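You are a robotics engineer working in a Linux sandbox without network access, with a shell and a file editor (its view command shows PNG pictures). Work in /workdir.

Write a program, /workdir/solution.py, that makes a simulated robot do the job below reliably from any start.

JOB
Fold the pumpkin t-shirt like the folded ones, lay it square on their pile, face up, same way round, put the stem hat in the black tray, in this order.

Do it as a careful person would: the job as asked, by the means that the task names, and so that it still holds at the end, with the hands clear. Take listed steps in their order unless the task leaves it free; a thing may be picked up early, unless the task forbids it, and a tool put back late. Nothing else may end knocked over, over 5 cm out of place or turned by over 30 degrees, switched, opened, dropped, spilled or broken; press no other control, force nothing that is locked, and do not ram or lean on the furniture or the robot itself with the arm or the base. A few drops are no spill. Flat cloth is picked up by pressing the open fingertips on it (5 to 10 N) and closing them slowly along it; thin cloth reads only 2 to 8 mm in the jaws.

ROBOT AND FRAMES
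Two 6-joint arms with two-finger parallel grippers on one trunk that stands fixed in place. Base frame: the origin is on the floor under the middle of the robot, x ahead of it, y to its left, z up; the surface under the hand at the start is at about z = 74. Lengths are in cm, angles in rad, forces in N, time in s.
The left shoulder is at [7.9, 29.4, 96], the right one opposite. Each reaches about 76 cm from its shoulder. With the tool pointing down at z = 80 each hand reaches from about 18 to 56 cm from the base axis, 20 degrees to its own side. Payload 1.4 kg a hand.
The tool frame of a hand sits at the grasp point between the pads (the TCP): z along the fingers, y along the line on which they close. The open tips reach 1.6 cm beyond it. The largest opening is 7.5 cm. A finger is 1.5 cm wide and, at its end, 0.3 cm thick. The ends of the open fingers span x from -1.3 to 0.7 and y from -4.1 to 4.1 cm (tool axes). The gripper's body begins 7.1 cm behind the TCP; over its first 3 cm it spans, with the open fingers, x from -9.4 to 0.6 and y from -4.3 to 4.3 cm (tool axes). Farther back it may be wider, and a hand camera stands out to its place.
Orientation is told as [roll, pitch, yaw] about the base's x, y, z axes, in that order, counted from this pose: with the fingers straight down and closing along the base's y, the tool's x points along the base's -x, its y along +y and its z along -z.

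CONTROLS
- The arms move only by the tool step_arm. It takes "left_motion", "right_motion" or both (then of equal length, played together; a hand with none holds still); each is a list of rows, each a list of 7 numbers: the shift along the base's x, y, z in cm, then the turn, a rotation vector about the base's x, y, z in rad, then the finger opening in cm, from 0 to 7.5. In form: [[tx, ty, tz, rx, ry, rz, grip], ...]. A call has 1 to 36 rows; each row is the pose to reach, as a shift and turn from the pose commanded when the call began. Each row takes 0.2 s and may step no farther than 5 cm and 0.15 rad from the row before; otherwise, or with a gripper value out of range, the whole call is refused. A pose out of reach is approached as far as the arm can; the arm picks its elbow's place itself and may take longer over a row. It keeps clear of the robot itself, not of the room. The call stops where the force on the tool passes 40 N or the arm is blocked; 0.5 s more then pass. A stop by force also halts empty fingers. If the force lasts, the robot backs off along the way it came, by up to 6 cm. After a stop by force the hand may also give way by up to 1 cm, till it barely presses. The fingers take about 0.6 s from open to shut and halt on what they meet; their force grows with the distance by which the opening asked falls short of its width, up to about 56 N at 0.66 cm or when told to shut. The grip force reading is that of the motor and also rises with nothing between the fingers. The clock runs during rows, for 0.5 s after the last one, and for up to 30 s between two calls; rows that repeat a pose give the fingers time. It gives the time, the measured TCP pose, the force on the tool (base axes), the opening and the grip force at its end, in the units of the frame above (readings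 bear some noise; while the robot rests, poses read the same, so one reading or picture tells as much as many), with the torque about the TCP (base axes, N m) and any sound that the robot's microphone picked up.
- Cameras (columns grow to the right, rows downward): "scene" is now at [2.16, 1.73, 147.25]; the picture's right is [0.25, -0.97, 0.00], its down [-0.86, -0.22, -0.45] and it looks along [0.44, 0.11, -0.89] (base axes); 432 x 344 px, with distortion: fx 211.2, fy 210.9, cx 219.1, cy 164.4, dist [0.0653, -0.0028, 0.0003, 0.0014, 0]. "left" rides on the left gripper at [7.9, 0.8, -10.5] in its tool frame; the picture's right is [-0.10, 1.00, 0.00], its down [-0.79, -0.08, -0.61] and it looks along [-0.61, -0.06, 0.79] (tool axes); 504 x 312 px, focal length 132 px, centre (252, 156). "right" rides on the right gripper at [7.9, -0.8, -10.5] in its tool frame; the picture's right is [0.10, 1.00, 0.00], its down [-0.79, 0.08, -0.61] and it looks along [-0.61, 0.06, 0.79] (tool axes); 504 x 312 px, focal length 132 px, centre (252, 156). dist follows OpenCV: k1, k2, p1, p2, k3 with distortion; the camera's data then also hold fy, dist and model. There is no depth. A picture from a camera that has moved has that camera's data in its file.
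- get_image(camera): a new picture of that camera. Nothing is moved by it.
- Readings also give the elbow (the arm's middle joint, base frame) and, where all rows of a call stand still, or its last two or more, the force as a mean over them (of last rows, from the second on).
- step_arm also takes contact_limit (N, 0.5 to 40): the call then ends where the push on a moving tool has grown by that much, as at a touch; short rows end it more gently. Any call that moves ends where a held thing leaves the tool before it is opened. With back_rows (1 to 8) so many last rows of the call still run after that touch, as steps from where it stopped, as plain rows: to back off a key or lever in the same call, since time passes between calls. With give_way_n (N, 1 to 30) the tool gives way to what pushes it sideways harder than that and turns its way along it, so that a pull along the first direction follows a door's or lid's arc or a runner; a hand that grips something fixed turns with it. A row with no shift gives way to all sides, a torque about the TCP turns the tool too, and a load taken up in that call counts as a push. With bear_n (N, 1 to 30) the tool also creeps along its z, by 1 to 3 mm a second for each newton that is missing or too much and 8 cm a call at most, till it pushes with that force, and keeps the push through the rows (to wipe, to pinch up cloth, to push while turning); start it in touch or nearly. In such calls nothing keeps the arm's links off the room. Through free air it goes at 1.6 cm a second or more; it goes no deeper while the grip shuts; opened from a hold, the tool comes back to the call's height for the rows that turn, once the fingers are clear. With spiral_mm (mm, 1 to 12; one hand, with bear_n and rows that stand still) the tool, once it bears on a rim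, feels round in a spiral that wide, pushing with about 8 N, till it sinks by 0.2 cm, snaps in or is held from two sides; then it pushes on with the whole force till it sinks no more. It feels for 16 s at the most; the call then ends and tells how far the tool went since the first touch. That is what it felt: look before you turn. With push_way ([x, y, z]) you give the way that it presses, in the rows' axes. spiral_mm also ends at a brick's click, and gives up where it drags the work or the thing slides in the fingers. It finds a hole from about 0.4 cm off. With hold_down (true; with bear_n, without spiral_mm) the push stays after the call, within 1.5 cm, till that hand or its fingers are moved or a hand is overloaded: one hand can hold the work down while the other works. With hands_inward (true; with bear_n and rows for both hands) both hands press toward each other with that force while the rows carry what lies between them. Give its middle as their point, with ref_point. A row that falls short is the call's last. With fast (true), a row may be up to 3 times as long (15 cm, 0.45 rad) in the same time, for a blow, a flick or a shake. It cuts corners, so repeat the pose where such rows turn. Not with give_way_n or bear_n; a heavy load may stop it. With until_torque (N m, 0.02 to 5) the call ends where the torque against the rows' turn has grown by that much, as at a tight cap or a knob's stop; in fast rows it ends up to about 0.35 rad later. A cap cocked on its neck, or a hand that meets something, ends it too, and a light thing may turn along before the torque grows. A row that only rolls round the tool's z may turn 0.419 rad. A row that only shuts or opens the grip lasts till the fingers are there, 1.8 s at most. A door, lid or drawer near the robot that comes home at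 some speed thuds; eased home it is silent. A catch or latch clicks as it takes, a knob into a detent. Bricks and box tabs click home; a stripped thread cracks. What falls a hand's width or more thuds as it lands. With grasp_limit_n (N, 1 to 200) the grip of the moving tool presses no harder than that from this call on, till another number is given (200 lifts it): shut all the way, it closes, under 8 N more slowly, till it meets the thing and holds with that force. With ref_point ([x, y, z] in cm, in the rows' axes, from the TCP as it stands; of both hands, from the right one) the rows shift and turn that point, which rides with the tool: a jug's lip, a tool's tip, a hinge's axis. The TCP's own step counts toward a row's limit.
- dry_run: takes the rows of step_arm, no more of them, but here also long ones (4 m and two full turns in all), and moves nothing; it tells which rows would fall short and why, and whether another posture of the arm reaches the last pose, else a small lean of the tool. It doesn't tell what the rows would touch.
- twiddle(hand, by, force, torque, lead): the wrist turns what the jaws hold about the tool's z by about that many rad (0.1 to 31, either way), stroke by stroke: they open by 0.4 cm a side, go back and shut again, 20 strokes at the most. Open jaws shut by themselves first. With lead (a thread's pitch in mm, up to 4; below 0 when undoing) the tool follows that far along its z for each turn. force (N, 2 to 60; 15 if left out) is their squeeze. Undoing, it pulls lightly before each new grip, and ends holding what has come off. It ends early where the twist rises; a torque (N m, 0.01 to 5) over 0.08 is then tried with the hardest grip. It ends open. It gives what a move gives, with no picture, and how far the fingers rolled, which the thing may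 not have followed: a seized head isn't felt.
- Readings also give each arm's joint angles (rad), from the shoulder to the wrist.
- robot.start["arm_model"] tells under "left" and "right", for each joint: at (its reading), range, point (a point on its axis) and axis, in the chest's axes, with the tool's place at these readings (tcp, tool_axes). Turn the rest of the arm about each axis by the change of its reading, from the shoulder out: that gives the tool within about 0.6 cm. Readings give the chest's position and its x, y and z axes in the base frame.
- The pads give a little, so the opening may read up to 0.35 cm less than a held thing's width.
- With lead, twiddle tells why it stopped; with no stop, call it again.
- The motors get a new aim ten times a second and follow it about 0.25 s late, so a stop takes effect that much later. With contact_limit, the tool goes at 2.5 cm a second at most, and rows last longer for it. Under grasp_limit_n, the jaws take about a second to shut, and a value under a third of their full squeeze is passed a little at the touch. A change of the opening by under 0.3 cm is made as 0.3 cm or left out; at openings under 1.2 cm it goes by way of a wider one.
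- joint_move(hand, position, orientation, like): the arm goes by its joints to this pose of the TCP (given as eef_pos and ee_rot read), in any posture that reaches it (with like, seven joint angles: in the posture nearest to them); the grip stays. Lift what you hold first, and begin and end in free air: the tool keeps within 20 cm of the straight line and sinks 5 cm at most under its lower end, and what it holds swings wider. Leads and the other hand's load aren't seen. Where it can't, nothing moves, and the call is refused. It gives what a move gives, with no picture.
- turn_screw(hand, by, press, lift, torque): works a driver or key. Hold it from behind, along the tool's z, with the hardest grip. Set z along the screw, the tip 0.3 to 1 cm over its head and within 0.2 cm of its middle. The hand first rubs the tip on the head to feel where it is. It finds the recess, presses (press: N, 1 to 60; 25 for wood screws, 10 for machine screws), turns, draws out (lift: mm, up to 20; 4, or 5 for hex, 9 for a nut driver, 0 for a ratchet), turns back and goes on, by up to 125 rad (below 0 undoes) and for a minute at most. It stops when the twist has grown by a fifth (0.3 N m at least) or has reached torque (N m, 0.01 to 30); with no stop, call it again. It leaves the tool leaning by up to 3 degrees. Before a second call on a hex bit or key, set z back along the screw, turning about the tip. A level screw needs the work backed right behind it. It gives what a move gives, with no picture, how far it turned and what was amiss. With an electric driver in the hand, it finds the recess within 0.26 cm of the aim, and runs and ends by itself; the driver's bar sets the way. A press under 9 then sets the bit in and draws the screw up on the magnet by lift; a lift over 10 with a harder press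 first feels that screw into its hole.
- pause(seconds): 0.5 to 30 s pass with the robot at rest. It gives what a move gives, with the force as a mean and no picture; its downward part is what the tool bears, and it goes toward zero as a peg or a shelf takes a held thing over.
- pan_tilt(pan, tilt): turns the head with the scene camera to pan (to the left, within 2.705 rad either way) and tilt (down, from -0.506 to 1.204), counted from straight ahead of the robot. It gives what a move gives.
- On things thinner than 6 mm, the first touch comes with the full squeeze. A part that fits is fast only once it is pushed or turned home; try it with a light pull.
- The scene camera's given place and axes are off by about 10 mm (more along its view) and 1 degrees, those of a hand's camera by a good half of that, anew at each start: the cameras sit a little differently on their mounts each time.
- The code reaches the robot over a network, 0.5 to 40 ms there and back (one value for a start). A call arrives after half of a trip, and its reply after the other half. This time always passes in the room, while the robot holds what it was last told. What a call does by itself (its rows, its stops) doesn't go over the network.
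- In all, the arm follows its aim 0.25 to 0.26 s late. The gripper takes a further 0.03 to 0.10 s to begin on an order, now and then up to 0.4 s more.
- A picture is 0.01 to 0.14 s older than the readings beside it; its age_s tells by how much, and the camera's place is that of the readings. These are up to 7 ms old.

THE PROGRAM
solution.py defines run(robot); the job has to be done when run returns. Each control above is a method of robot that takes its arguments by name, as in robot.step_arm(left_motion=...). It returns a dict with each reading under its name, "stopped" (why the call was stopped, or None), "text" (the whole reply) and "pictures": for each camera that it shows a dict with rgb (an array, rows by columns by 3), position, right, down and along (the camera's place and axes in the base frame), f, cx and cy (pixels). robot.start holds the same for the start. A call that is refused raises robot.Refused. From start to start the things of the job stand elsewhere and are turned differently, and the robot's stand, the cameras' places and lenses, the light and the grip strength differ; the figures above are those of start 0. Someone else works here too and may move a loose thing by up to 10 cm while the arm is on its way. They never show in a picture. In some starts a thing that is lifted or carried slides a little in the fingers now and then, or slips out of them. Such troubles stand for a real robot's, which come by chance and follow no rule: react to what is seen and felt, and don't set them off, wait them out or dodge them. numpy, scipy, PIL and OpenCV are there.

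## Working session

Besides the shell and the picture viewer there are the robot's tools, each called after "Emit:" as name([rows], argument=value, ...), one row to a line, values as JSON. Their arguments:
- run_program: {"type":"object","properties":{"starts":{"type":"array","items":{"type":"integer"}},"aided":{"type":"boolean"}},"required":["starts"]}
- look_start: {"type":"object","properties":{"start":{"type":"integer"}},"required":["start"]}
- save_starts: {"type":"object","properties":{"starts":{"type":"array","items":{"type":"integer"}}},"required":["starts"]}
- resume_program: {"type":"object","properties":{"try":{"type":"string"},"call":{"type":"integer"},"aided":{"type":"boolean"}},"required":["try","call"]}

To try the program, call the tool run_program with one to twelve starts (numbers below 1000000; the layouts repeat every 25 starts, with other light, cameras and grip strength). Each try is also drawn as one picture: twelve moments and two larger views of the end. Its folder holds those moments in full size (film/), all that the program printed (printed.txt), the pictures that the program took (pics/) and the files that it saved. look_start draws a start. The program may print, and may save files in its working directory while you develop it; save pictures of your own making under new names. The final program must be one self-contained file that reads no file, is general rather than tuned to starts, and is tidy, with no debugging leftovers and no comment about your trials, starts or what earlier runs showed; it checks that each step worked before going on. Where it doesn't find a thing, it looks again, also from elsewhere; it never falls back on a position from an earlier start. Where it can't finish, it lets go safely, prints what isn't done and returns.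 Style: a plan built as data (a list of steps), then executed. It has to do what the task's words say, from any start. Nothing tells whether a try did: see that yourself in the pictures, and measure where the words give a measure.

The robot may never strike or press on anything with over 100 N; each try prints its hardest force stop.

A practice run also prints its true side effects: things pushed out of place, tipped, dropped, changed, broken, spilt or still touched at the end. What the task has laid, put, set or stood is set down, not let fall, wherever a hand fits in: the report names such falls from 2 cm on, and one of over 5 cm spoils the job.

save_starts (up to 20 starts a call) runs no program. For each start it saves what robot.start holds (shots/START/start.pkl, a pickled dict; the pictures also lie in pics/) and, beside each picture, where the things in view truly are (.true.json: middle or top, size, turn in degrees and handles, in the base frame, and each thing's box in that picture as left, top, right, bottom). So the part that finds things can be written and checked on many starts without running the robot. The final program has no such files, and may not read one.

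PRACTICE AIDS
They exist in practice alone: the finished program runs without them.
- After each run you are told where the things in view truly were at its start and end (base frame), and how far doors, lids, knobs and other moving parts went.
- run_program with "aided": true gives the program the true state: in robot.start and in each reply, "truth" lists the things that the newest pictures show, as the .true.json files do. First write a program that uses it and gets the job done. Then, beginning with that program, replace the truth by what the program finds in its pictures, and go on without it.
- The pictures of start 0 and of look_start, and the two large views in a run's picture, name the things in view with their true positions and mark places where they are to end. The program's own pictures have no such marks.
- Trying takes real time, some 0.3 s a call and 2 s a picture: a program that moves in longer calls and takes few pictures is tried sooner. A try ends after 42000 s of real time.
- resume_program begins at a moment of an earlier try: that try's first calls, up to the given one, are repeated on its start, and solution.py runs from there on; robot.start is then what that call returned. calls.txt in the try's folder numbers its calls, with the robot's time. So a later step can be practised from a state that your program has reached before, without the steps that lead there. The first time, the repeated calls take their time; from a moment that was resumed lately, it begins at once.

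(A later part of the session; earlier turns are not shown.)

```bash
cd /workdir/dev; cat p2.py
```

```text
# ---------------------------------------------------------------- handling cloth

@dataclass
class Pinch:
    """Where and how a hand is to pinch up the edge of a cloth."""
    edge: np.ndarray        # a point of the edge
    inward: np.ndarray      # the way from there into the cloth
    axes: np.ndarray
    outline: np.ndarray     # to know the cloth by in the hand's pictures
    depth: float            # how far inside the edge the inner finger lands
    margin: float = 1.4     # how far outside it the outer finger lands
    thickness: float = 0.3
    leader: str = None      # the hand that judges the sideways place from above, if there are two
    floor: float = TABLE    # the table's height there, as the hand reads it
    shift: np.ndarray = field(default_factory=lambda: np.zeros(3))  # as the hand's camera finds it

    def pose(self, above, opening=None):
        middle = self.edge + self.shift + self.inward * (self.depth - self.margin) / 2
        return Pose(at_height(middle, self.floor + self.thickness + above), self.axes,
                    opening or self.depth + self.margin)

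    def sight(self, picture, **window):
        shift, fit = match(picture, self.outline + self.shift, self.edge + self.shift,
                           (self.floor, self.floor + self.thickness), **window)
        if fit < 0.5:
            raise Trouble("the cloth is not where it was seen")
        return shift

    def closing(self, start):
        """Rows that sweep the outer finger in while the inner one stays where it is."""
        openings = start.grip * np.clip(np.arange(4, -4, -1) / 5, 0, 1)
        return [start] + [Pose(start.tip + self.inward * (start.grip - opening + 0.3 * (opening == 0)) / 2,
                               start.axes, opening) for opening in openings]


def sight_from_above(job, pinches, **window):
    shifts = {hand: pinch.sight(job.eyes.from_hand(hand), **window) for hand, pinch in pinches.items()}
    for hand, pinch in pinches.items():
        led = shifts.get(pinch.leader or hand, np.zeros(3))
        pinch.shift = pinch.shift + led + pinch.inward * ((shifts[hand] - led) @ pinch.inward)


def land_on_edges(job, pinches, force):
    """Set the open fingers down astride the edges, and again where the cameras show them off."""
    arms = job.arms
    arms.settle({hand: [pinch.pose(3, 5.5)] for hand, pinch in pinches.items()}, step=4)
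    sight_from_above(job, pinches)
    arms.settle({hand: [pinch.pose(2.5), pinch.pose(1.1)] for hand, pinch in pinches.items()})
    off = list(pinches)
    for tries_left in (2, 1, 0):
        arms.press(off, force)
        for hand in off:
            pinch = pinches[hand]
            pinch.floor = arms.pose(hand).finger_tips()[:, 2].min()
            pinch.shift = pinch.shift + pinch.sight(job.eyes.from_hand(hand))
        aims = arms.apart({hand: pinch.pose(0).tip + arms.lag(hand) for hand, pinch in pinches.items()})
        misses = {}
        for hand, aim in aims.items():
            short, aside = Frame(arms.aim[hand].tip, heading(pinches[hand].inward)).local(aim)
            if not (-0.6 < short < 0.35 and abs(aside) < 0.4 * len(pinches) + 0.3):
                misses[hand] = (aim - arms.aim[hand].tip) * LEVEL
        if not (misses and tries_left):
            return
        clear = {hand: (SAG - arms.lag(hand)[2] + 1.5) * UP for hand in misses}
        arms.nudge({hand: [clear[hand], clear[hand] + miss, clear[hand] + miss - 0.7 * UP]
                    for hand, miss in misses.items()})
        off = list(misses)


def pinch_up(job, pinches, force):
    """Pinch up edges of the cloth. Gives the pose in which each hand shut."""
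    arms, shut = job.arms, {}
    for hand, pinch in pinches.items():
        pinch.floor = table_reading(hand, pinch.edge)
    arms.come({hand: pinch.pose(8, 5.5) for hand, pinch in pinches.items()})
    sight_from_above(job, pinches, size=7, search=5.5)
    for _ in range(4):
        land_on_edges(job, pinches, force)
        arms.bear({hand: pinch.closing(arms.aim[hand]) for hand, pinch in pinches.items()}, force)
        shut.update({hand: arms.pose(hand) for hand in pinches})
        arms.lift({hand: UP + 0.3 * pinch.inward for hand, pinch in pinches.items()})
        pinches = {hand: pinch for hand, pinch in pinches.items() if not arms.holds(hand)}
        if not pinches:
            return shut
        arms.move({hand: [Pose(grip=5.5)] * 3 for hand in pinches})
        for pinch in pinches.values():
            pinch.depth += 0.4
    raise Trouble("the fingers do not get hold of the cloth")


def release(arms, hands, onward):
    """Open a little while moving on, so that the edge falls flat, and draw the fingers out."""
    way = [(0.3, 0, 1.5), (0.8, 0, 2.5), (2, 0.5, 2.5), (2, 2, 2.5)]
    paths = {hand: [Pose(arms.aim[hand].tip + on * onward + up * UP, grip=grip) for on, up, grip in way]
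             for hand in hands}
    for hand, path in paths.items():
        path.append(Pose(path[-1].tip - 4 * arms.aim[hand].axes[:, 2]))
    arms.move(paths, step=1.5)


def check_hold(arms, hands):
    if not all(arms.holds(hand) for hand in hands):
        raise Trouble("the cloth slipped out of the fingers")


def swing(arms, hand, end, axes, height, bow=np.zeros((5, 3))):
    """Carry a pinched edge over in an arc, bowed sideways by the given offsets."""
    start, way = arms.pose(hand), []
    for share in np.linspace(0, 1, 15)[1:]:
        tip = (start.tip + (end - start.tip) * (1 - np.cos(np.pi * share)) / 2
               + UP * (height * np.sin(np.pi * share) + SAG)
               + [np.interp(share, (0, 0.3, 0.55, 0.8, 1), offsets) for offsets in bow.T])
        way.append(Pose(tip, blend(arms.aim[hand].axes, axes, min(1, 2 * share))))
    arms.move({hand: way[:-3]}, step=2.6, turn=0.13)
    arms.settle({hand: [pose.raised(-SAG) for pose in way[-3:] + way[-1:]]}, step=2.6)
    check_hold(arms, [hand])


class Pair:
    """Both hands side by side, each at its own distance from the axis of a frame on the table.

    The arms read a place differently, so each has its own copy of the frame. The arm nearer to its
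    shoulder is the stiffer and truer one: it leads sideways, and the other keeps a held edge taut.
    """

    def __init__(self, job, frames, aside, gap):
        self.arms, self.eyes = job.arms, job.eyes
        self.frames, self.aside, self.gap = frames, aside, gap

    @property
    def leader(self):
        return nearer_hand(self.frames["left"].origin)

    @property
    def frame(self):
        return self.frames[self.leader]

    def shift(self, by):
        self.frames = {hand: frame.shifted(by) for hand, frame in self.frames.items()}

    def carry(self, way, step=2.5):
        """Go along a way of (u, height, pitch)."""
        paths, across = {hand: [] for hand in SIDES}, self.frame.v
        for u, z, pitch in way:
            tips = {hand: self.frames[hand].at(u, self.aside[hand], z) + self.arms.lag(hand) for hand in SIDES}
            for hand, side in SIDES.items():
                tip = tips[hand] + (table_reading(hand, tips[hand]) - TABLE) * UP
                if hand != self.leader:
                    tip = tip + across * ((tips[self.leader] - tip) @ across + side * self.gap)
                paths[hand].append(Pose(tip, paired(hand, tip, self.frame.deg, pitch)))
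        self.arms.move(paths, step=step, turn=0.13)

    def sight(self, outline, corner, thickness, **window):
        """Move the frames to where the hand cameras find an outline, each by the corner on its side."""
        shifts = {}
        for hand, side in SIDES.items():
            frame = self.frames[hand]
            spot = frame.at(corner[0], side * corner[1])
            floor = table_reading(hand, spot)
            shift, fit = match(self.eyes.from_hand(hand), frame.polygon(outline), spot,
                               (floor, floor + thickness), **window)
            if fit > 0.5:
                shifts[hand] = shift
        for hand in SIDES:
            shift = shifts.get(hand, next(iter(shifts.values()), np.zeros(3)))
            self.frames[hand] = self.frames[hand].shifted(shift)

    def let_fall(self, onward=1):
        release(self.arms, SIDES, onward * self.frame.u)
        self.arms.nudge({hand: [6 * side * self.frame.v + 3 * UP - 3 * onward * self.frame.u]
                         for hand, side in SIDES.items()})


def take_edge(job, frame, outline, spot, force, tilt, **settings):
    """Pinch up an edge that runs across a frame, at a spot (u, v) and at its mirror image."""
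    leader = nearer_hand(frame.origin)
    edges = {hand: frame.at(spot[0], side * spot[1]) for hand, side in SIDES.items()}
    pinches = {hand: Pinch(edge, frame.u, paired(hand, edge, frame.deg, -tilt), frame.polygon(outline),
                           leader=leader, **settings) for hand, edge in edges.items()}
    for hand, side in SIDES.items():
        if hand != leader:
            pinches[hand].shift = -side * SPREAD * frame.v
    shut = pinch_up(job, pinches, force)
    frames = {hand: frame.shifted(pinch.shift) for hand, pinch in pinches.items()}
    aside = {hand: frames[hand].local(shut[hand].tip)[1] for hand in SIDES}
    return Pair(job, frames, aside, distance(shut["left"].tip, shut["right"].tip) + STRETCH)


def about_outer_finger(pose, inward, tilt, opening, shift=0.0):
    """A pose tipped back and opened while the outer finger only moves by a shift."""
    def to_inner_finger(axes, opening):
        return axes[:, 1] * np.sign(axes[:, 1] @ inward) * opening / 2

    axes = leaned(pose.axes, -inward, tilt)
    return Pose(pose.tip - to_inner_finger(pose.axes, pose.grip) + to_inner_finger(axes, opening) + shift,
                axes, opening)


def widen_grip(arms, inward, opening):
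    """With the outer fingers left under the held edge, reach over the layers behind it and shut again."""
    def reach_over(tilt, openings, shift=0.0):
        arms.move({hand: [about_outer_finger(arms.aim[hand], inward, tilt, each, shift) for each in openings]
                   for hand in SIDES}, turn=0.1)

    reach_over(26, [0, 0], 0.6 * inward)
    reach_over(0, opening * vec(0.33, 0.66, 1, 1))
    reach_over(-18, [opening], -0.3 * UP)
    arms.press(SIDES, 6)
    arms.bear({hand: [Pose(aim.tip, leaned(aim.axes, -inward, 10 * share), opening * (1 - share))
                      for share in np.clip(np.arange(10) / 6, 0, 1)] for hand, aim in arms.aim.items()}, 6)
    arms.lift({hand: 1.2 * UP + 0.3 * inward for hand in SIDES})


def drag(arms, hand, start, way, force):
    """Press the open fingers on the cloth and take it along a way of (shift, tool axes)."""
    arms.come({hand: start.raised(6)})
    arms.settle({hand: [start.raised(1.4)]})
    arms.press([hand], force)
    here = arms.aim[hand].tip
    arms.move({hand: [Pose(here + shift, axes) for shift, axes in way + way[-1:]]},
              step=0.8, turn=0.13, bear_n=force, push_way=[0, 0, -1])
    arms.lift({hand: 3 * UP})
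    arms.nudge({hand: [UP - 4 * arms.aim[hand].axes[:, 2]]})


def crosswise(hand, tip, yaw):
    """Tool axes that close across a heading, leaning back to reach, or forward to clear the plate."""
    forward = (PLATE_EDGE + 10.5 - tip[0]) * 4.5
    if forward > 0:
        return leaned(upright(yaw), direction(yaw), min(forward, 33))
    return least_lean(hand, tip, yaw, -direction(yaw))


# ---------------------------------------------------------------- the steps

HALF_WIDTH = 9.0                            # of the folded shirt
SLEEVE_GRIP, SLEEVE_ARC = (29.6, 22.5), 8.8
SLEEVE_BOW = (0, -3, -2, 2, 1.5)            # toward the hem first, so that its corner goes over too
SLEEVE_TRAVEL = {("left", 1): (0.8, 21.7), ("left", -1): (0.5, 21.0), ("right", -1): (-1.3, 21.0)}
SPREAD = 1.5                                # how much farther apart hands side by side are than they read
STRETCH = 3.0                               # how much farther apart they aim than they hold an edge
HEM_CLEAR = 25.3                            # the least x at which hands side by side can work
HEM_APEX, HEM_SHORT, HEM_DROP = (20.5, 19.5), 3.4, 2.4
LAY_START, LAY_DROP = -11.0, 6.5


class Job:
    """The robot, and what its scene camera has shown so far."""

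    def __init__(self, robot):
        self.arms = Arms(robot)
        self.eyes = Eyes(robot, self.arms)
        self.bias = np.zeros(3)     # from where the scene camera sees a thing to where the hands find it
        self.shirt = None           # frame of the shirt, at the middle of its hem
        self.cloth = None           # the patch that it covers
        self.turned = False
        self.pile = None            # the patch of the pile
        self.pile_frames = None     # where each hand finds the pile
        self.tray = self.hat = None

    def see_shirt(self):
        """Find the shirt again, whichever of its sides are folded in by now."""
        def finder(picture):
            patch = nearest(cloth_patches(picture, 0.5), self.shirt.at(20, 0))
            if patch is None or patch.area < 450:
                return None
            frame, share = max((fit_outline(picture, patch, shirt_outline(folded), self.shirt)
                                for folded in ((), (1,), (1, -1))), key=lambda fit: fit[1])
            return (frame, patch) if share > 0.4 else None

        self.shirt, self.cloth = self.eyes.find("shirt", finder)

    def see_packet(self):
        def finder(picture):
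            patches = [patch for patch in cloth_patches(picture, 1.3)
                       if distance(patch.centre, self.pile.centre) > 12]
            patch = nearest(patches, self.cloth.centre)
            return patch and patch.boxed(0)

        self.cloth = self.eyes.find("shirt", finder)

    def outermost(self, side, first=-5, last=45):
        """The point (u, v) of the shirt's edge that lies farthest to one side, in a stretch of u."""
        u, v = self.shirt.local(self.cloth.outline)
        index = np.argmax(np.where((first < u) & (u < last), side * v, -99))
        return u[index], v[index]


def survey(job):
    job.shirt, job.cloth = job.eyes.find("shirt", find_spread_shirt)
    job.pile = job.eyes.find("pile", lambda picture: find_pile(picture, job.cloth.centre))


def calibrate(job):
    """Over the bright shirt the dark finger tips show where each hand's camera sits."""
    spots = {hand: job.shirt.at(11, 9 * side, 7) for hand, side in SIDES.items()}
    job.arms.come({hand: Pose(tip, least_lean(hand, tip, 0), 5.5) for hand, tip in spots.items()})
    for hand in SIDES:
        error = mount_error(job.eyes.picture(hand), job.arms.pose(hand))
        if error is not None:
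            job.eyes.mount[hand] = error


def side_is_in(job, side):
    job.see_shirt()
    return side * job.outermost(side, first=14)[1] < HALF_WIDTH + 4.5


def fold_side(job, side):
    """Take the sleeve by its tip over to the middle; the whole side follows it."""
    if side * job.outermost(side)[1] < SLEEVE_TIP[1] - 3:
        return tuck(job, side, job.outermost(side, first=14))
    (u, v), shirt = SLEEVE_GRIP, job.shirt.shifted(job.bias)
    edge, middle = shirt.at(u, side * v), shirt.at(u, 0)
    hand = "right" if side < 0 and reach("right", middle) < min(reach("left", edge) + 6, 65.5) else "left"
    pinch = Pinch(edge, -side * shirt.v, crosswise(hand, edge, shirt.deg), shirt.polygon(shirt_outline()), 2.3)
    shut = pinch_up(job, {hand: pinch}, 5)[hand]
    if side > 0:
        job.bias = job.bias + pinch.shift
    onward, across = SLEEVE_TRAVEL[hand, side]
    end = shut.tip + onward * shirt.u + across * pinch.inward
    end[2] = table_reading(hand, end) + 2.8
    axes = least_lean(hand, end + max(SLEEVE_BOW) * shirt.u, shirt.deg, spare=2.5)
    swing(job.arms, hand, end, axes, SLEEVE_ARC, np.outer(SLEEVE_BOW, shirt.u))
    release(job.arms, [hand], pinch.inward)


def hem_is_clear(job):
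    return (job.shirt.origin + job.bias)[0] > HEM_CLEAR - 1.2


def pull_out(job):
    shirt = job.shirt.shifted(job.bias)
    spot, shift = shirt.at(35.3, 0, 0.6), shirt.u * (HEM_CLEAR + 0.5 - shirt.origin[0])
    axes = crosswise("left", spot + shift, shirt.deg)
    drag(job.arms, "left", Pose(spot, axes, 4.5), [(shift, axes)], 6)
    job.shirt = job.shirt.shifted(shift)
    job.see_shirt()


def stray_corners(job):
    """The hem's corners that stand out beyond the straight line of their side's fold."""
    strays = []
    for side in (1, -1):
        line = np.polyfit(*np.array([job.outermost(side, u - 1, u + 1) for u in range(17, 35, 2)]).T, 1)
        u, v = job.outermost(side, last=12)
        if side * (v - np.polyval(line, u)) > 2.2 or side * v > HALF_WIDTH + 3:
            strays.append((side, (u, v)))
    return strays


def tuck(job, side, point):
    """Turn in a point that sticks out on one side."""
    shirt, (u, v) = job.shirt.shifted(job.bias), point
    edge, across = shirt.at(max(u, 1.5), v), -side * shirt.v
    hand = nearer_hand(shirt.at(u, v / 2))
    pinch = Pinch(edge, across, crosswise(hand, edge, shirt.deg), job.cloth.outline + job.bias, 2.3)
    shut = pinch_up(job, {hand: pinch}, 5)[hand]
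    if u < 12:
        end, height = shirt.at(1.5, side * 5.3) + pinch.shift, 5
    else:
        excess = side * v - HALF_WIDTH
        end, height = shut.tip + (2 * excess - 4.5) * across, 0.6 * excess
    end[2] = table_reading(hand, end) + 2
    swing(job.arms, hand, end, crosswise(hand, end, shirt.deg), height)
    release(job.arms, [hand], across)


def tuck_corner(job):
    tuck(job, *stray_corners(job)[0])
    job.see_shirt()


def fold_across(job):
    """Lift the hem till the shirt slides within reach, then lay it just short of the collar."""
    shirt = job.shirt.shifted(job.bias)
    left, right = (job.outermost(side, last=3)[1] for side in (1, -1))
    hem, half = shirt.shifted(shirt.v * (left + right) / 2), (left - right) / 2 + 0.2
    pair = take_edge(job, hem, [(0, half), (20, half), (20, -half), (0, -half)], (0, half - 2.4), 6,
                     tilt=6, depth=2.4, thickness=0.7)
    job.bias = job.bias + pair.frame.origin - hem.origin
    pair.shift(shirt.origin - hem.origin)
    back = HEM_APEX[0] - pair.frame.origin[0]
    pair.carry([(2.5, 6, 0), (1.5, 11, -5), (back, HEM_APEX[1], -10)])
    check_hold(job.arms, SIDES)
    pair.shift(pair.frame.u * (back + 46.5 - HEM_APEX[1] - NAPE[0]))
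    end = NAPE[0] - HEM_SHORT
    for stop, search in (((end - 10, 13, -5), 5.0), ((end - 3.5, 5.2, 0), 3.0)):
        pair.carry([stop])
        pair.sight(shirt_outline((1, -1)), (38.5, 7.5), 0.6, size=search + 1, search=search)
    pair.carry([(end - 1.5, HEM_DROP + 0.8, 0)] + [(end, HEM_DROP, 0)] * 2, 2)
    pair.let_fall()


def is_packet(job):
    job.see_packet()
    return job.cloth.length < 26


def is_turned(job):
    return job.turned and abs(job.cloth.frame.deg) < 9


def turn_packet(job):
    """Turn the packet on the table till its open end faces the robot."""
    packet = job.cloth.frame.shifted(job.bias)
    by = -1.15 * packet.deg if job.turned else -190 - packet.deg
    yaw = heading(packet.origin - SHOULDER["left"]) - by / 2
    shift = vec(41, job.pile.centre[1] + job.bias[1] + 31.5, TABLE) - packet.origin
    drag(job.arms, "left", Pose(packet.at(0, 0, 2), upright(yaw), 7.4),
         [(shift * share, upright(yaw + by * share)) for share in (0.25, 0.5, 0.75, 1)], 10)
    job.turned = True
    job.arms.move({"left": [Pose(job.arms.aim["left"].tip + 3 * UP, upright(yaw + by / 2))]})
    job.see_packet()


def measure_pile(job):
    """Find the pile's far corners with the hands where they will end up laying the shirt."""
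    job.pile = job.eyes.find("pile", lambda picture: find_pile(picture, job.pile.centre))
    frame = job.pile.frame.shifted(job.bias + job.pile.frame.u)
    pair = Pair(job, dict.fromkeys(SIDES, frame), {hand: 6.5 * side for hand, side in SIDES.items()}, 12)
    spots = {hand: frame.at(2, 8 * side, 12) for hand, side in SIDES.items()}
    job.arms.come({hand: Pose(tip, paired(hand, tip, frame.deg), 4) for hand, tip in spots.items()})
    for _ in range(2):
        pair.carry([(4.5, LAY_DROP + 0.7, 8)], 4)
        pair.sight(PILE_OUTLINE, (8.5, 7.5), PILE_HEIGHT - 0.5)
    job.pile_frames = pair.frames
    job.arms.rise(SIDES, 88)


def take_packet(job):
    """Pinch up the shoulders, which stick out from under the hem, then take the hem into the grip.

    Gives the pair of hands, and how far the nape lies beyond them.
    """
    packet, length = job.cloth.frame.shifted(job.bias), job.cloth.length
    outline = [(NECK_POINT[0] - u, v) for u, v in shirt_outline((1, -1))]
    pair = take_edge(job, packet.shifted(-packet.u * (length / 2 + 0.5)), outline, (0.3, 5.8), 5,
                     tilt=4, depth=2.6, margin=1.3)
    thin = {hand: job.arms.pose(hand).grip for hand in SIDES}
    first = np.clip(3.8 + 1.3 * (length - 20.4), 3.4, 5.6)
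    for opening in (first, first + 1.3):
        widen_grip(job.arms, packet.u, opening)
        if all(job.arms.holds(hand, min(thin[hand] + 0.1, 0.4)) for hand in SIDES):
            break
    check_hold(job.arms, SIDES)
    return pair, 2.8 + opening / 2


def lay_on_pile(job):
    """Take the packet by its open end, let it hang, and lay it over away from the robot."""
    pair, overhang = take_packet(job)
    pair.carry([(7, 6, 0), (8.5, 11, 0)])
    check_hold(job.arms, SIDES)
    pair.carry([(10, 16, 0), (12, 21, -5), (12, 24, -10)])
    pair.frames = dict(job.pile_frames)
    start, end = max(LAY_START, PLATE_EDGE + 2.3 - pair.frame.origin[0]), PILE_NAPE - overhang
    pair.carry([(start + 4, 24, -10), (start, 24, -10)])
    check_hold(job.arms, SIDES)
    pair.carry([(start + share * (end - start), z, pitch) for share, z, pitch in
                ((0, 21.5, -10), (0.1, 18.7, -5), (0.42, 14.5, 0), (0.75, 10, 5))], 2)
    pair.carry([(end - 0.8, LAY_DROP + 0.8, 8)] + [(end, LAY_DROP, 8)] * 2, 2)
    pair.let_fall()


def is_on_pile(job):
    """Nothing is left of the shirt where it lay, and the pile shows its face."""
    patches = job.eyes.find("pile", lambda picture: cloth_patches(picture, LAID_HEIGHT) or None)
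    stack = nearest(patches, job.pile.centre)
    left_behind = distance(nearest(patches, job.cloth.centre).centre, job.cloth.centre) < 15
    return stack.shows_face and not left_behind


def stem_grip(job, hand, place, leans=range(20, 50, 2)):
    """The tool's axes and lean for holding the hat at a place, with its camera clear of the pile."""
    straight = heading(place - SHOULDER[hand])
    for swerve in sorted(range(-60, 61, 10), key=abs):
        for lean in leans:
            axes = leaned(upright(straight + swerve), -direction(straight + swerve), lean)
            tip = on_stem(place, axes).tip
            camera = tip + axes @ CAMERA_CORNER
            beside = np.abs(job.pile_frames[hand].local(camera)).max() > HALF_WIDTH + 6
            if reaches(hand, tip, axes) and (beside or camera[2] > TABLE + LAID_HEIGHT + 2.5):
                return axes, lean
    return None, None


def on_stem(place, axes, grip=None):
    return Pose(place + HAT_STEM * UP + axes @ TIP, axes, grip)


def take_hat(job):
    """Take the hat by its stem. Gives the hand that holds it, its lean, and how high it holds it."""
    arms, hat = job.arms, job.hat + job.bias
    hand = next((hand for hand in ("right", "left") if stem_grip(job, hand, hat)[1]), None)
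    if hand is None:
        raise Trouble("the hat is out of reach")
    axes, lean = stem_grip(job, hand, hat)
    arms.come({hand: on_stem(hat, axes, 7).raised(12)})
    for height in (12, 4, 4, 4, 4):
        arms.settle({hand: [on_stem(hat, axes).raised(height)]})
        seen = find_hat(job.eyes.from_hand(hand), hat, within=14)
        if seen is None:
            raise Trouble("the hat is not where it was seen")
        moved, hat = distance(seen, hat), seen
        if height < 12 and moved < 0.8:
            break
        if moved > 2.5:
            axes, lean = stem_grip(job, hand, hat)
            if axes is None:
                raise Trouble(f"the hat is out of the {hand} hand's reach")
    arms.settle({hand: [on_stem(hat, axes).raised(1.5)]})
    for height in (0, -1.3):
        arms.settle({hand: [on_stem(hat, axes, 7).raised(height)] * 2})
        arms.move({hand: [Pose(grip=0)]}, grasp_limit_n=15)
        held_at = arms.pose(hand).tip[2] - on_stem(hat, axes).tip[2]
        arms.nudge({hand: [HAT_CARRY * UP]}, step=1.5)
        if arms.holds(hand, 0.5):
            return hand, lean, held_at
        arms.move({hand: [Pose(grip=7)] * 3})
    raise Trouble("the fingers missed the hat")


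def move_hat(job):
    """Set the hat in the tray or, with the left hand, down where the right one reaches it."""
    arms = job.arms
    hand, lean, held_at = take_hat(job)
    place = job.tray.shifted(job.bias).at(0, 0, TRAY_FLOOR) if hand == "right" else HANDOVER
    axes, _ = stem_grip(job, hand, place, [lean])
    if axes is None:
        raise Trouble("the tray is out of reach")
    for within in (12, 3):
        arms.settle({hand: [on_stem(place, axes).raised(held_at + HAT_CARRY)]}, step=2, turn=0.1)
        tray = hand == "right" and find_tray(job.eyes.from_hand(hand), place, within)
        if tray:
            place = tray.at(0, 0, TRAY_FLOOR)
    if not arms.holds(hand, 0.5):
        raise Trouble("the hat slipped out of the fingers")
    arms.settle({hand: [on_stem(place, axes).raised(held_at + 2)]}, step=2)
    arms.settle({hand: [on_stem(place, axes).raised(held_at - 0.2)] * 2}, step=0.7)
    arms.move({hand: [Pose(grip=5)] * 3}, grasp_limit_n=200)
    arms.nudge({hand: [4 * UP, 13 * UP]})


def hat_is_in_tray(job):
    job.tray = job.eyes.find("tray", find_tray)
    job.hat = job.eyes.find("hat", lambda picture: find_hat(picture, job.tray.origin))
    return np.abs(job.tray.local(job.hat)).max() < 2.8


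# ---------------------------------------------------------------- the plan

Step = namedtuple("Step", "name act done tries", defaults=(None, 2))

PLAN = [
    Step("find the shirt and the pile", survey),
    Step("check the hand cameras", calibrate),
    Step("fold the left side in", partial(fold_side, side=1), partial(side_is_in, side=1), 3),
    Step("fold the right side in", partial(fold_side, side=-1), partial(side_is_in, side=-1), 3),
    Step("pull the hem clear of the robot", pull_out, hem_is_clear, 3),
    Step("turn the hem corners in", tuck_corner, lambda job: not stray_corners(job), 3),
    Step("fold the hem up to the collar", fold_across, is_packet),
    Step("turn the folded shirt round", turn_packet, is_turned, 4),
    Step("measure the pile", measure_pile),
    Step("lay the shirt on the pile", lay_on_pile, is_on_pile),
    Step("put the hat in the tray", move_hat, hat_is_in_tray, 6),
]


def let_go(arms):
    """Set down whatever the hands hold, open them and raise them."""
    holding = [hand for hand in SIDES if arms.holds(hand)]
    if holding:
        arms.move({hand: [Pose(at_height(arms.aim[hand].tip, TABLE + 2))] for hand in holding},
                  contact_limit=10)
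        arms.move({hand: [Pose(grip=5)] * 3 for hand in holding}, grasp_limit_n=200)
    arms.rise(SIDES, 88)


def carry_out(job, step):
    """Act till the step's check finds it done; a step without one checks itself as it goes."""
    for tries_left in range(step.tries, -1, -1):
        try:
            if step.done and step.done(job):
                return True
            if tries_left:
                step.act(job)
                if not step.done:
                    return True
        except (Trouble, job.arms.robot.Refused) as trouble:
            print(f"Trouble in '{step.name}': {trouble}")
            with suppress(Trouble, job.arms.robot.Refused):
                let_go(job.arms)
    return False


def run(robot):
    job = Job(robot)
    for index, step in enumerate(PLAN):
        if not carry_out(job, step):
            print("Not done:", "; ".join(step.name for step in PLAN[index:]))
            break
    with suppress(Trouble, robot.Refused):
        job.arms.park()
```

```bash
cd /workdir/dev; sed -n 1,330p p1.py
```

```text
"""Fold the pumpkin t-shirt, lay it on the pile of folded ones, put the stem hat in the tray.

The shirt lies face down with its hem toward the robot. Its sides are folded in by the sleeve tips
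and its hem is folded up to the collar. The packet is turned round on the table, taken by its open
end and laid over onto the pile, where it comes to lie face up with the collar away from the robot.

The scene camera tells where things are; the hand cameras guide the last centimetres.
Lengths are in cm and headings in degrees, in the base frame. A hand's pose is that of its tips.
"""
from collections import namedtuple
from contextlib import suppress
from dataclasses import dataclass, field
from functools import partial

import cv2
import numpy as np
from scipy.optimize import least_squares
from scipy.spatial.transform import Rotation

UP = np.array([0, 0, 1.0])
LEVEL = np.array([1, 1, 0.0])
SIDES = {"left": 1, "right": -1}

# The robot.
SHOULDER = {"left": np.array([6, 30, 96.0]), "right": np.array([6, -30, 96.0])}
UPPER_ARM, FOREARM, WRIST_LINK = 26.4, 25.2, 7.35
POINTING_DOWN = np.diag([-1, 1, -1.0])
TIP = np.array([0, 0, 1.6])                 # from the TCP, in tool axes
WRIST = np.array([-4.24, 0, -18.35])        # from the tips, in tool axes
CAMERA_CORNER = np.array([9.6, 0, -10.8])   # from the tips, in tool axes
SAG = 0.7                                   # how far under its aim a hand comes to rest
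PLATE_EDGE, PLATE_TOP = 16.0, 85.5          # the plate on which the arms stand
PAIR_LEAN, PAIR_GAP = 33, 10.6              # what hands side by side need to clear each other
HEAD_VIEWS = [(0.15, 1.05), (0.15, 0.9), (0.45, 1.1), (-0.2, 1.05)]

# The things. The shirt's outline is given as (u from the hem, v from the middle).
TABLE = 74.0
HEM_CORNER, SLEEVE_TIP, NECK_POINT, NAPE = (0, 15.05), (30.6, 23), (39.7, 5.1), (38.5, 0)
OPEN_SIDE = [HEM_CORNER, (22.7, 15), (22.3, 18.8), SLEEVE_TIP, (35, 16), NECK_POINT]
PILE_OUTLINE = [(-9.9, 8.7), (8.1, 8.7), (9.9, 5.1), (8.7, 0), (9.9, -5.1), (8.1, -8.7), (-9.9, -8.7)]
PILE_NAPE, PILE_HEIGHT, LAID_HEIGHT = 8.7, 4.1, 6.5
TRAY_SIZE, TRAY_HEIGHT, TRAY_FLOOR = 10.0, 1.8, 0.4
HAT_BRIM, HAT_STEM = 1.0, 4.3               # heights of the leaves and of the grip on the stem
HAT_CARRY = 3.8                             # just enough to clear the tray's rim
HANDOVER = np.array([50, 2, TABLE])         # a free spot that both hands reach


class Trouble(Exception):
    """A step did not go as planned."""


# ---------------------------------------------------------------- geometry

def vec(*values):
    return np.array(values, float)


def unit(v):
    return v / np.linalg.norm(v)


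def wrap(deg):
    return (deg + 180) % 360 - 180


def direction(deg):
    return vec(np.cos(np.radians(deg)), np.sin(np.radians(deg)), 0)


def heading(v):
    return np.degrees(np.arctan2(v[1], v[0]))


def at_height(point, z):
    return vec(point[0], point[1], z)


def distance(a, b):
    """Distance along the table."""
    return np.hypot(a[0] - b[0], a[1] - b[1])


def rotation(rotvec):
    return Rotation.from_rotvec(rotvec).as_matrix()


def blend(first, last, share):
    """The orientation that lies the given share of the way between two others."""
    return rotation(Rotation.from_matrix(last @ first.T).as_rotvec() * share) @ first


def leaned(axes, toward, deg):
    """The tool's axes after its body has leaned over toward a level direction."""
    return rotation(np.cross(UP, toward) * np.radians(deg)) @ axes


def upright(yaw):
    return rotation(UP * np.radians(yaw)) @ POINTING_DOWN


class Frame:
    """A place and heading on the table: u runs along the heading, v to its left."""

    def __init__(self, origin, deg):
        self.origin, self.deg = at_height(origin, TABLE), wrap(deg)
        self.u, self.v = direction(deg), direction(deg + 90)

    def at(self, u, v, z=0.0):
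        return self.origin + u * self.u + v * self.v + z * UP

    def local(self, points):
        offset = np.asarray(points)[..., :2] - self.origin[:2]
        return offset @ self.u[:2], offset @ self.v[:2]

    def polygon(self, corners):
        return np.array([self.at(u, v) for u, v in corners])

    def shifted(self, by):
        return Frame(self.origin + by, self.deg)


# ---------------------------------------------------------------- the arms

def reach(hand, place):
    return distance(place, SHOULDER[hand])


def nearer_hand(place):
    return min(SIDES, key=lambda hand: reach(hand, place))


def table_reading(hand, place):
    """The height at which a hand reads the table: the farther out, the more the arm sags."""
    return TABLE + 0.2 + 0.6 * min(reach(hand, place) / 50, 1.1) ** 4


def posture(hand, tip, axes):
    """Reach to spare (cm), wrist pitch and wrist roll (rad) of an arm with its tool so placed."""
    wrist = tip + axes @ WRIST - SHOULDER[hand]
    out = unit(wrist * LEVEL)
    across = np.cross(UP, out)
    along = axes[:, 2]
    link = unit(along - (along @ across) * across)
    span = vec(wrist @ out - 2, wrist[2]) - WRIST_LINK * vec(link @ out, link[2])
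    length = np.linalg.norm(span)
    bend = np.arccos(np.clip((length**2 + FOREARM**2 - UPPER_ARM**2) / (2 * length * FOREARM), -1, 1))
    pitch = np.arctan2(span[1], span[0]) - bend - np.arctan2(link[2], link @ out) - 0.25
    normal = np.cross(across, link)
    roll = np.arctan2(axes[:, 0] @ np.cross(normal, along), axes[:, 0] @ normal)
    return UPPER_ARM + FOREARM - length, pitch, roll


def reaches(hand, tip, axes, spare=2.5):
    slack, pitch, roll = posture(hand, tip, axes)
    return slack > spare and pitch < 1.3 and abs(roll) < 1.9


def least_lean(hand, tip, yaw, toward=None, spare=3.0):
    """The most upright tool axes that reach a place, leaning toward the shoulder or as told."""
    if toward is None:
        toward = unit((SHOULDER[hand] - tip) * LEVEL)
    for deg in range(60):
        axes = leaned(upright(yaw), toward, deg)
        if reaches(hand, tip, axes, spare):
            return axes
    raise Trouble(f"the {hand} hand does not reach {np.round(tip)}")


def within_joints(hand, tip, axes):
    """The given axes, leaned and rolled no more than the joints' ranges make necessary."""
    back = unit((SHOULDER[hand] - tip) * LEVEL)
    for _ in range(150):
        slack, pitch, roll = posture(hand, tip, axes)
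        if slack < 1.8 or pitch > 1.52:
            axes = leaned(axes, back, 0.5)
        elif abs(roll) > 2.0:
            axes = axes @ rotation(UP * np.sign(roll) * 0.01)
        else:
            break
    return axes


def paired(hand, tip, deg, pitch=0.0):
    """Tool axes for work side by side: closing along a heading, leaning apart, pitched forward."""
    side = SIDES[hand]
    for lean in range(PAIR_LEAN, 41):
        axes = leaned(upright(deg - 90 * side), direction(deg + 90 * side), lean)
        axes = leaned(axes, direction(deg), pitch)
        if posture(hand, tip, axes)[0] > 2.5:
            break
    return axes


class Pose(namedtuple("Pose", "tip axes grip", defaults=(None, None, None))):
    def raised(self, by):
        return self._replace(tip=self.tip + by * UP)

    def finger_tips(self):
        return np.array([self.tip + self.axes @ vec(0.45, side * (self.grip / 2 + 0.15), 0)
                         for side in (-1, 1)])


ASIDE = {"left": Pose(vec(36, 42, 88), leaned(upright(20), direction(153), 11), 3),
         "right": Pose(vec(32, -24, 90), leaned(upright(45), direction(-90), 20), 3)}
PARKED = {"left": Pose(vec(24, 50, 98), leaned(upright(45), direction(-135), 17), 4),
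          "right": Pose(vec(24, -45, 98), leaned(upright(-30), direction(140), 16), 4)}


class Arms:
    """Moves the hands along ways of poses. What a pose leaves open stays as it is."""

    def __init__(self, robot):
        self.robot, self.reply = robot, robot.start
        self.aim = {hand: self.pose(hand) for hand in SIDES}

    def pose(self, hand):
        axes = Rotation.from_euler("xyz", self.reply[hand + "_ee_rot"]).as_matrix() @ POINTING_DOWN
        tip = np.array(self.reply[hand + "_eef_pos"]) + axes @ TIP
        return Pose(tip, axes, float(np.clip(self.reply[hand + "_opening"], 0, 7.5)))

    def lag(self, hand):
        """How far the aim lies beyond the place that the soft arm has got to."""
        return self.aim[hand].tip - self.pose(hand).tip

    def holds(self, hand, least=0.09):
        return self.aim[hand].grip == 0 and self.pose(hand).grip > least

    def move(self, ways, step=4.8, turn=0.145, **options):
        rows = [{hand: self.aim[hand] for hand in ways}]
        for poses in zip(*ways.values()):
            goal = {hand: Pose(*(old if new is None else new for new, old in zip(pose, rows[-1][hand])))
                    for hand, pose in zip(ways, poses)}
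            for row in self._divide(rows[-1], self._reachable(goal), step, turn):
                rows += self._divide(rows[-1], self._reachable(row), 4.9, 0.148)
        self.play({hand: [row[hand] for row in rows[1:]] for hand in ways}, **options)

    def play(self, paths, **options):
        """Send rows as they are, in as many calls as it takes."""
        for first in range(0, len(next(iter(paths.values()))), 36):
            part = {hand: path[first:first + 36] for hand, path in paths.items()}
            motions = {hand + "_motion": [self._row(hand, pose) for pose in path]
                       for hand, path in part.items()}
            self.reply = self.robot.step_arm(**motions, **options)
            stopped = self.reply["stopped"]
            for hand, path in part.items():
                self._note_aim(hand, path[-1], "bear_n" in options)
            if stopped and ("contact_limit" in options or "bear_n" in options):
                return
            if stopped:
                raise Trouble(stopped)

    def bear(self, paths, force):
        self.play(paths, bear_n=force, push_way=[0, 0, -1])

    def press(self, hands, force):
        """Lower hands till they bear on what is under them."""
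        for _ in range(3):
            self.bear({hand: [self.aim[hand]] * 8 for hand in hands}, force)
            hands = [hand for hand in hands if self.reply[hand + "_force"][2] < 2.5]
            if self.reply["stopped"] or not hands:
                return

    def lift(self, shifts):
        """Come off the table from where the hands are; pressing has bent the arms out of their aim."""
        with suppress(Trouble):
            self.move({hand: [Pose(self.pose(hand).tip + shift + SAG * UP)] * 2
                       for hand, shift in shifts.items()})

    def _note_aim(self, hand, goal, bearing):
        reached = self.pose(hand)
        if self.reply["stopped"] or "out of reach" in self.reply["text"]:
            goal = reached._replace(grip=goal.grip)
        elif bearing:
            give = 0.2 + (reach(hand, goal.tip) / 35) ** 2
            goal = goal._replace(tip=at_height(goal.tip, reached.tip[2] - give))
        self.aim[hand] = goal

    def _row(self, hand, pose):
        start = self.aim[hand]
        shift = (pose.tip - pose.axes @ TIP) - (start.tip - start.axes @ TIP)
        turn = Rotation.from_matrix(pose.axes @ start.axes.T).as_rotvec()
        return [float(x) for x in (*shift, *turn, pose.grip)]

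    def apart(self, tips):
        """Aims for one hand or both, moved so far that the hands clear each other."""
        left, right = (tips.get(hand, self.aim[hand].tip) for hand in SIDES)
        lack = max(0, PAIR_GAP - distance(left, right)) * unit((left - right) * LEVEL) / len(tips)
        return {hand: tip + SIDES[hand] * lack for hand, tip in tips.items()}

    def _reachable(self, row):
        """The row with the hands far enough apart and leaning as their joints need."""
        tips = self.apart({hand: pose.tip for hand, pose in row.items()})
        return {hand: Pose(tips[hand], within_joints(hand, tips[hand], pose.axes), pose.grip)
                for hand, pose in row.items()}

    @staticmethod
    def _divide(first, last, step, turn):
        count = 1
        for hand, a in first.items():
            b = last[hand]
            count = max(count, np.linalg.norm(b.tip - a.tip) / step,
                        np.linalg.norm(b.tip - a.tip - (b.axes - a.axes) @ TIP) / 4.9,
                        Rotation.from_matrix(b.axes @ a.axes.T).magnitude() / turn)
        return [{hand: Pose(a.tip + (last[hand].tip - a.tip) * share,
                            blend(a.axes, last[hand].axes, share),
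                            a.grip + (last[hand].grip - a.grip) * share) for hand, a in first.items()}
                for share in np.linspace(0, 1, int(np.ceil(count)) + 1)[1:]]

    def rise(self, hands, z=86.0):
        low = [hand for hand in hands if self.aim[hand].tip[2] < z - 0.5]
        if low:
            self.move({hand: [Pose(at_height(self.aim[hand].tip, z))] for hand in low})

    def park(self, hands=tuple(SIDES)):
        """Take the hands out of the scene camera's view."""
        away = [hand for hand in hands if not self.parked(hand)]
        if away:
            self.rise(away)
            self.move({hand: [ASIDE[hand], PARKED[hand]] for hand in away})
        for hand in away:
            aim = self.aim[hand]
            self.aim[hand] = aim._replace(tip=at_height(aim.tip, self.pose(hand).tip[2] + SAG))

    def parked(self, hand):
        return distance(self.aim[hand].tip, PARKED[hand].tip) < 3

    def come(self, goals):
        """Bring hands from wherever they are to poses in free air over the table."""
        self.rise(goals, 82.0)
        self.move({hand: [ASIDE[hand] if self.parked(hand) else Pose(), goal]
```

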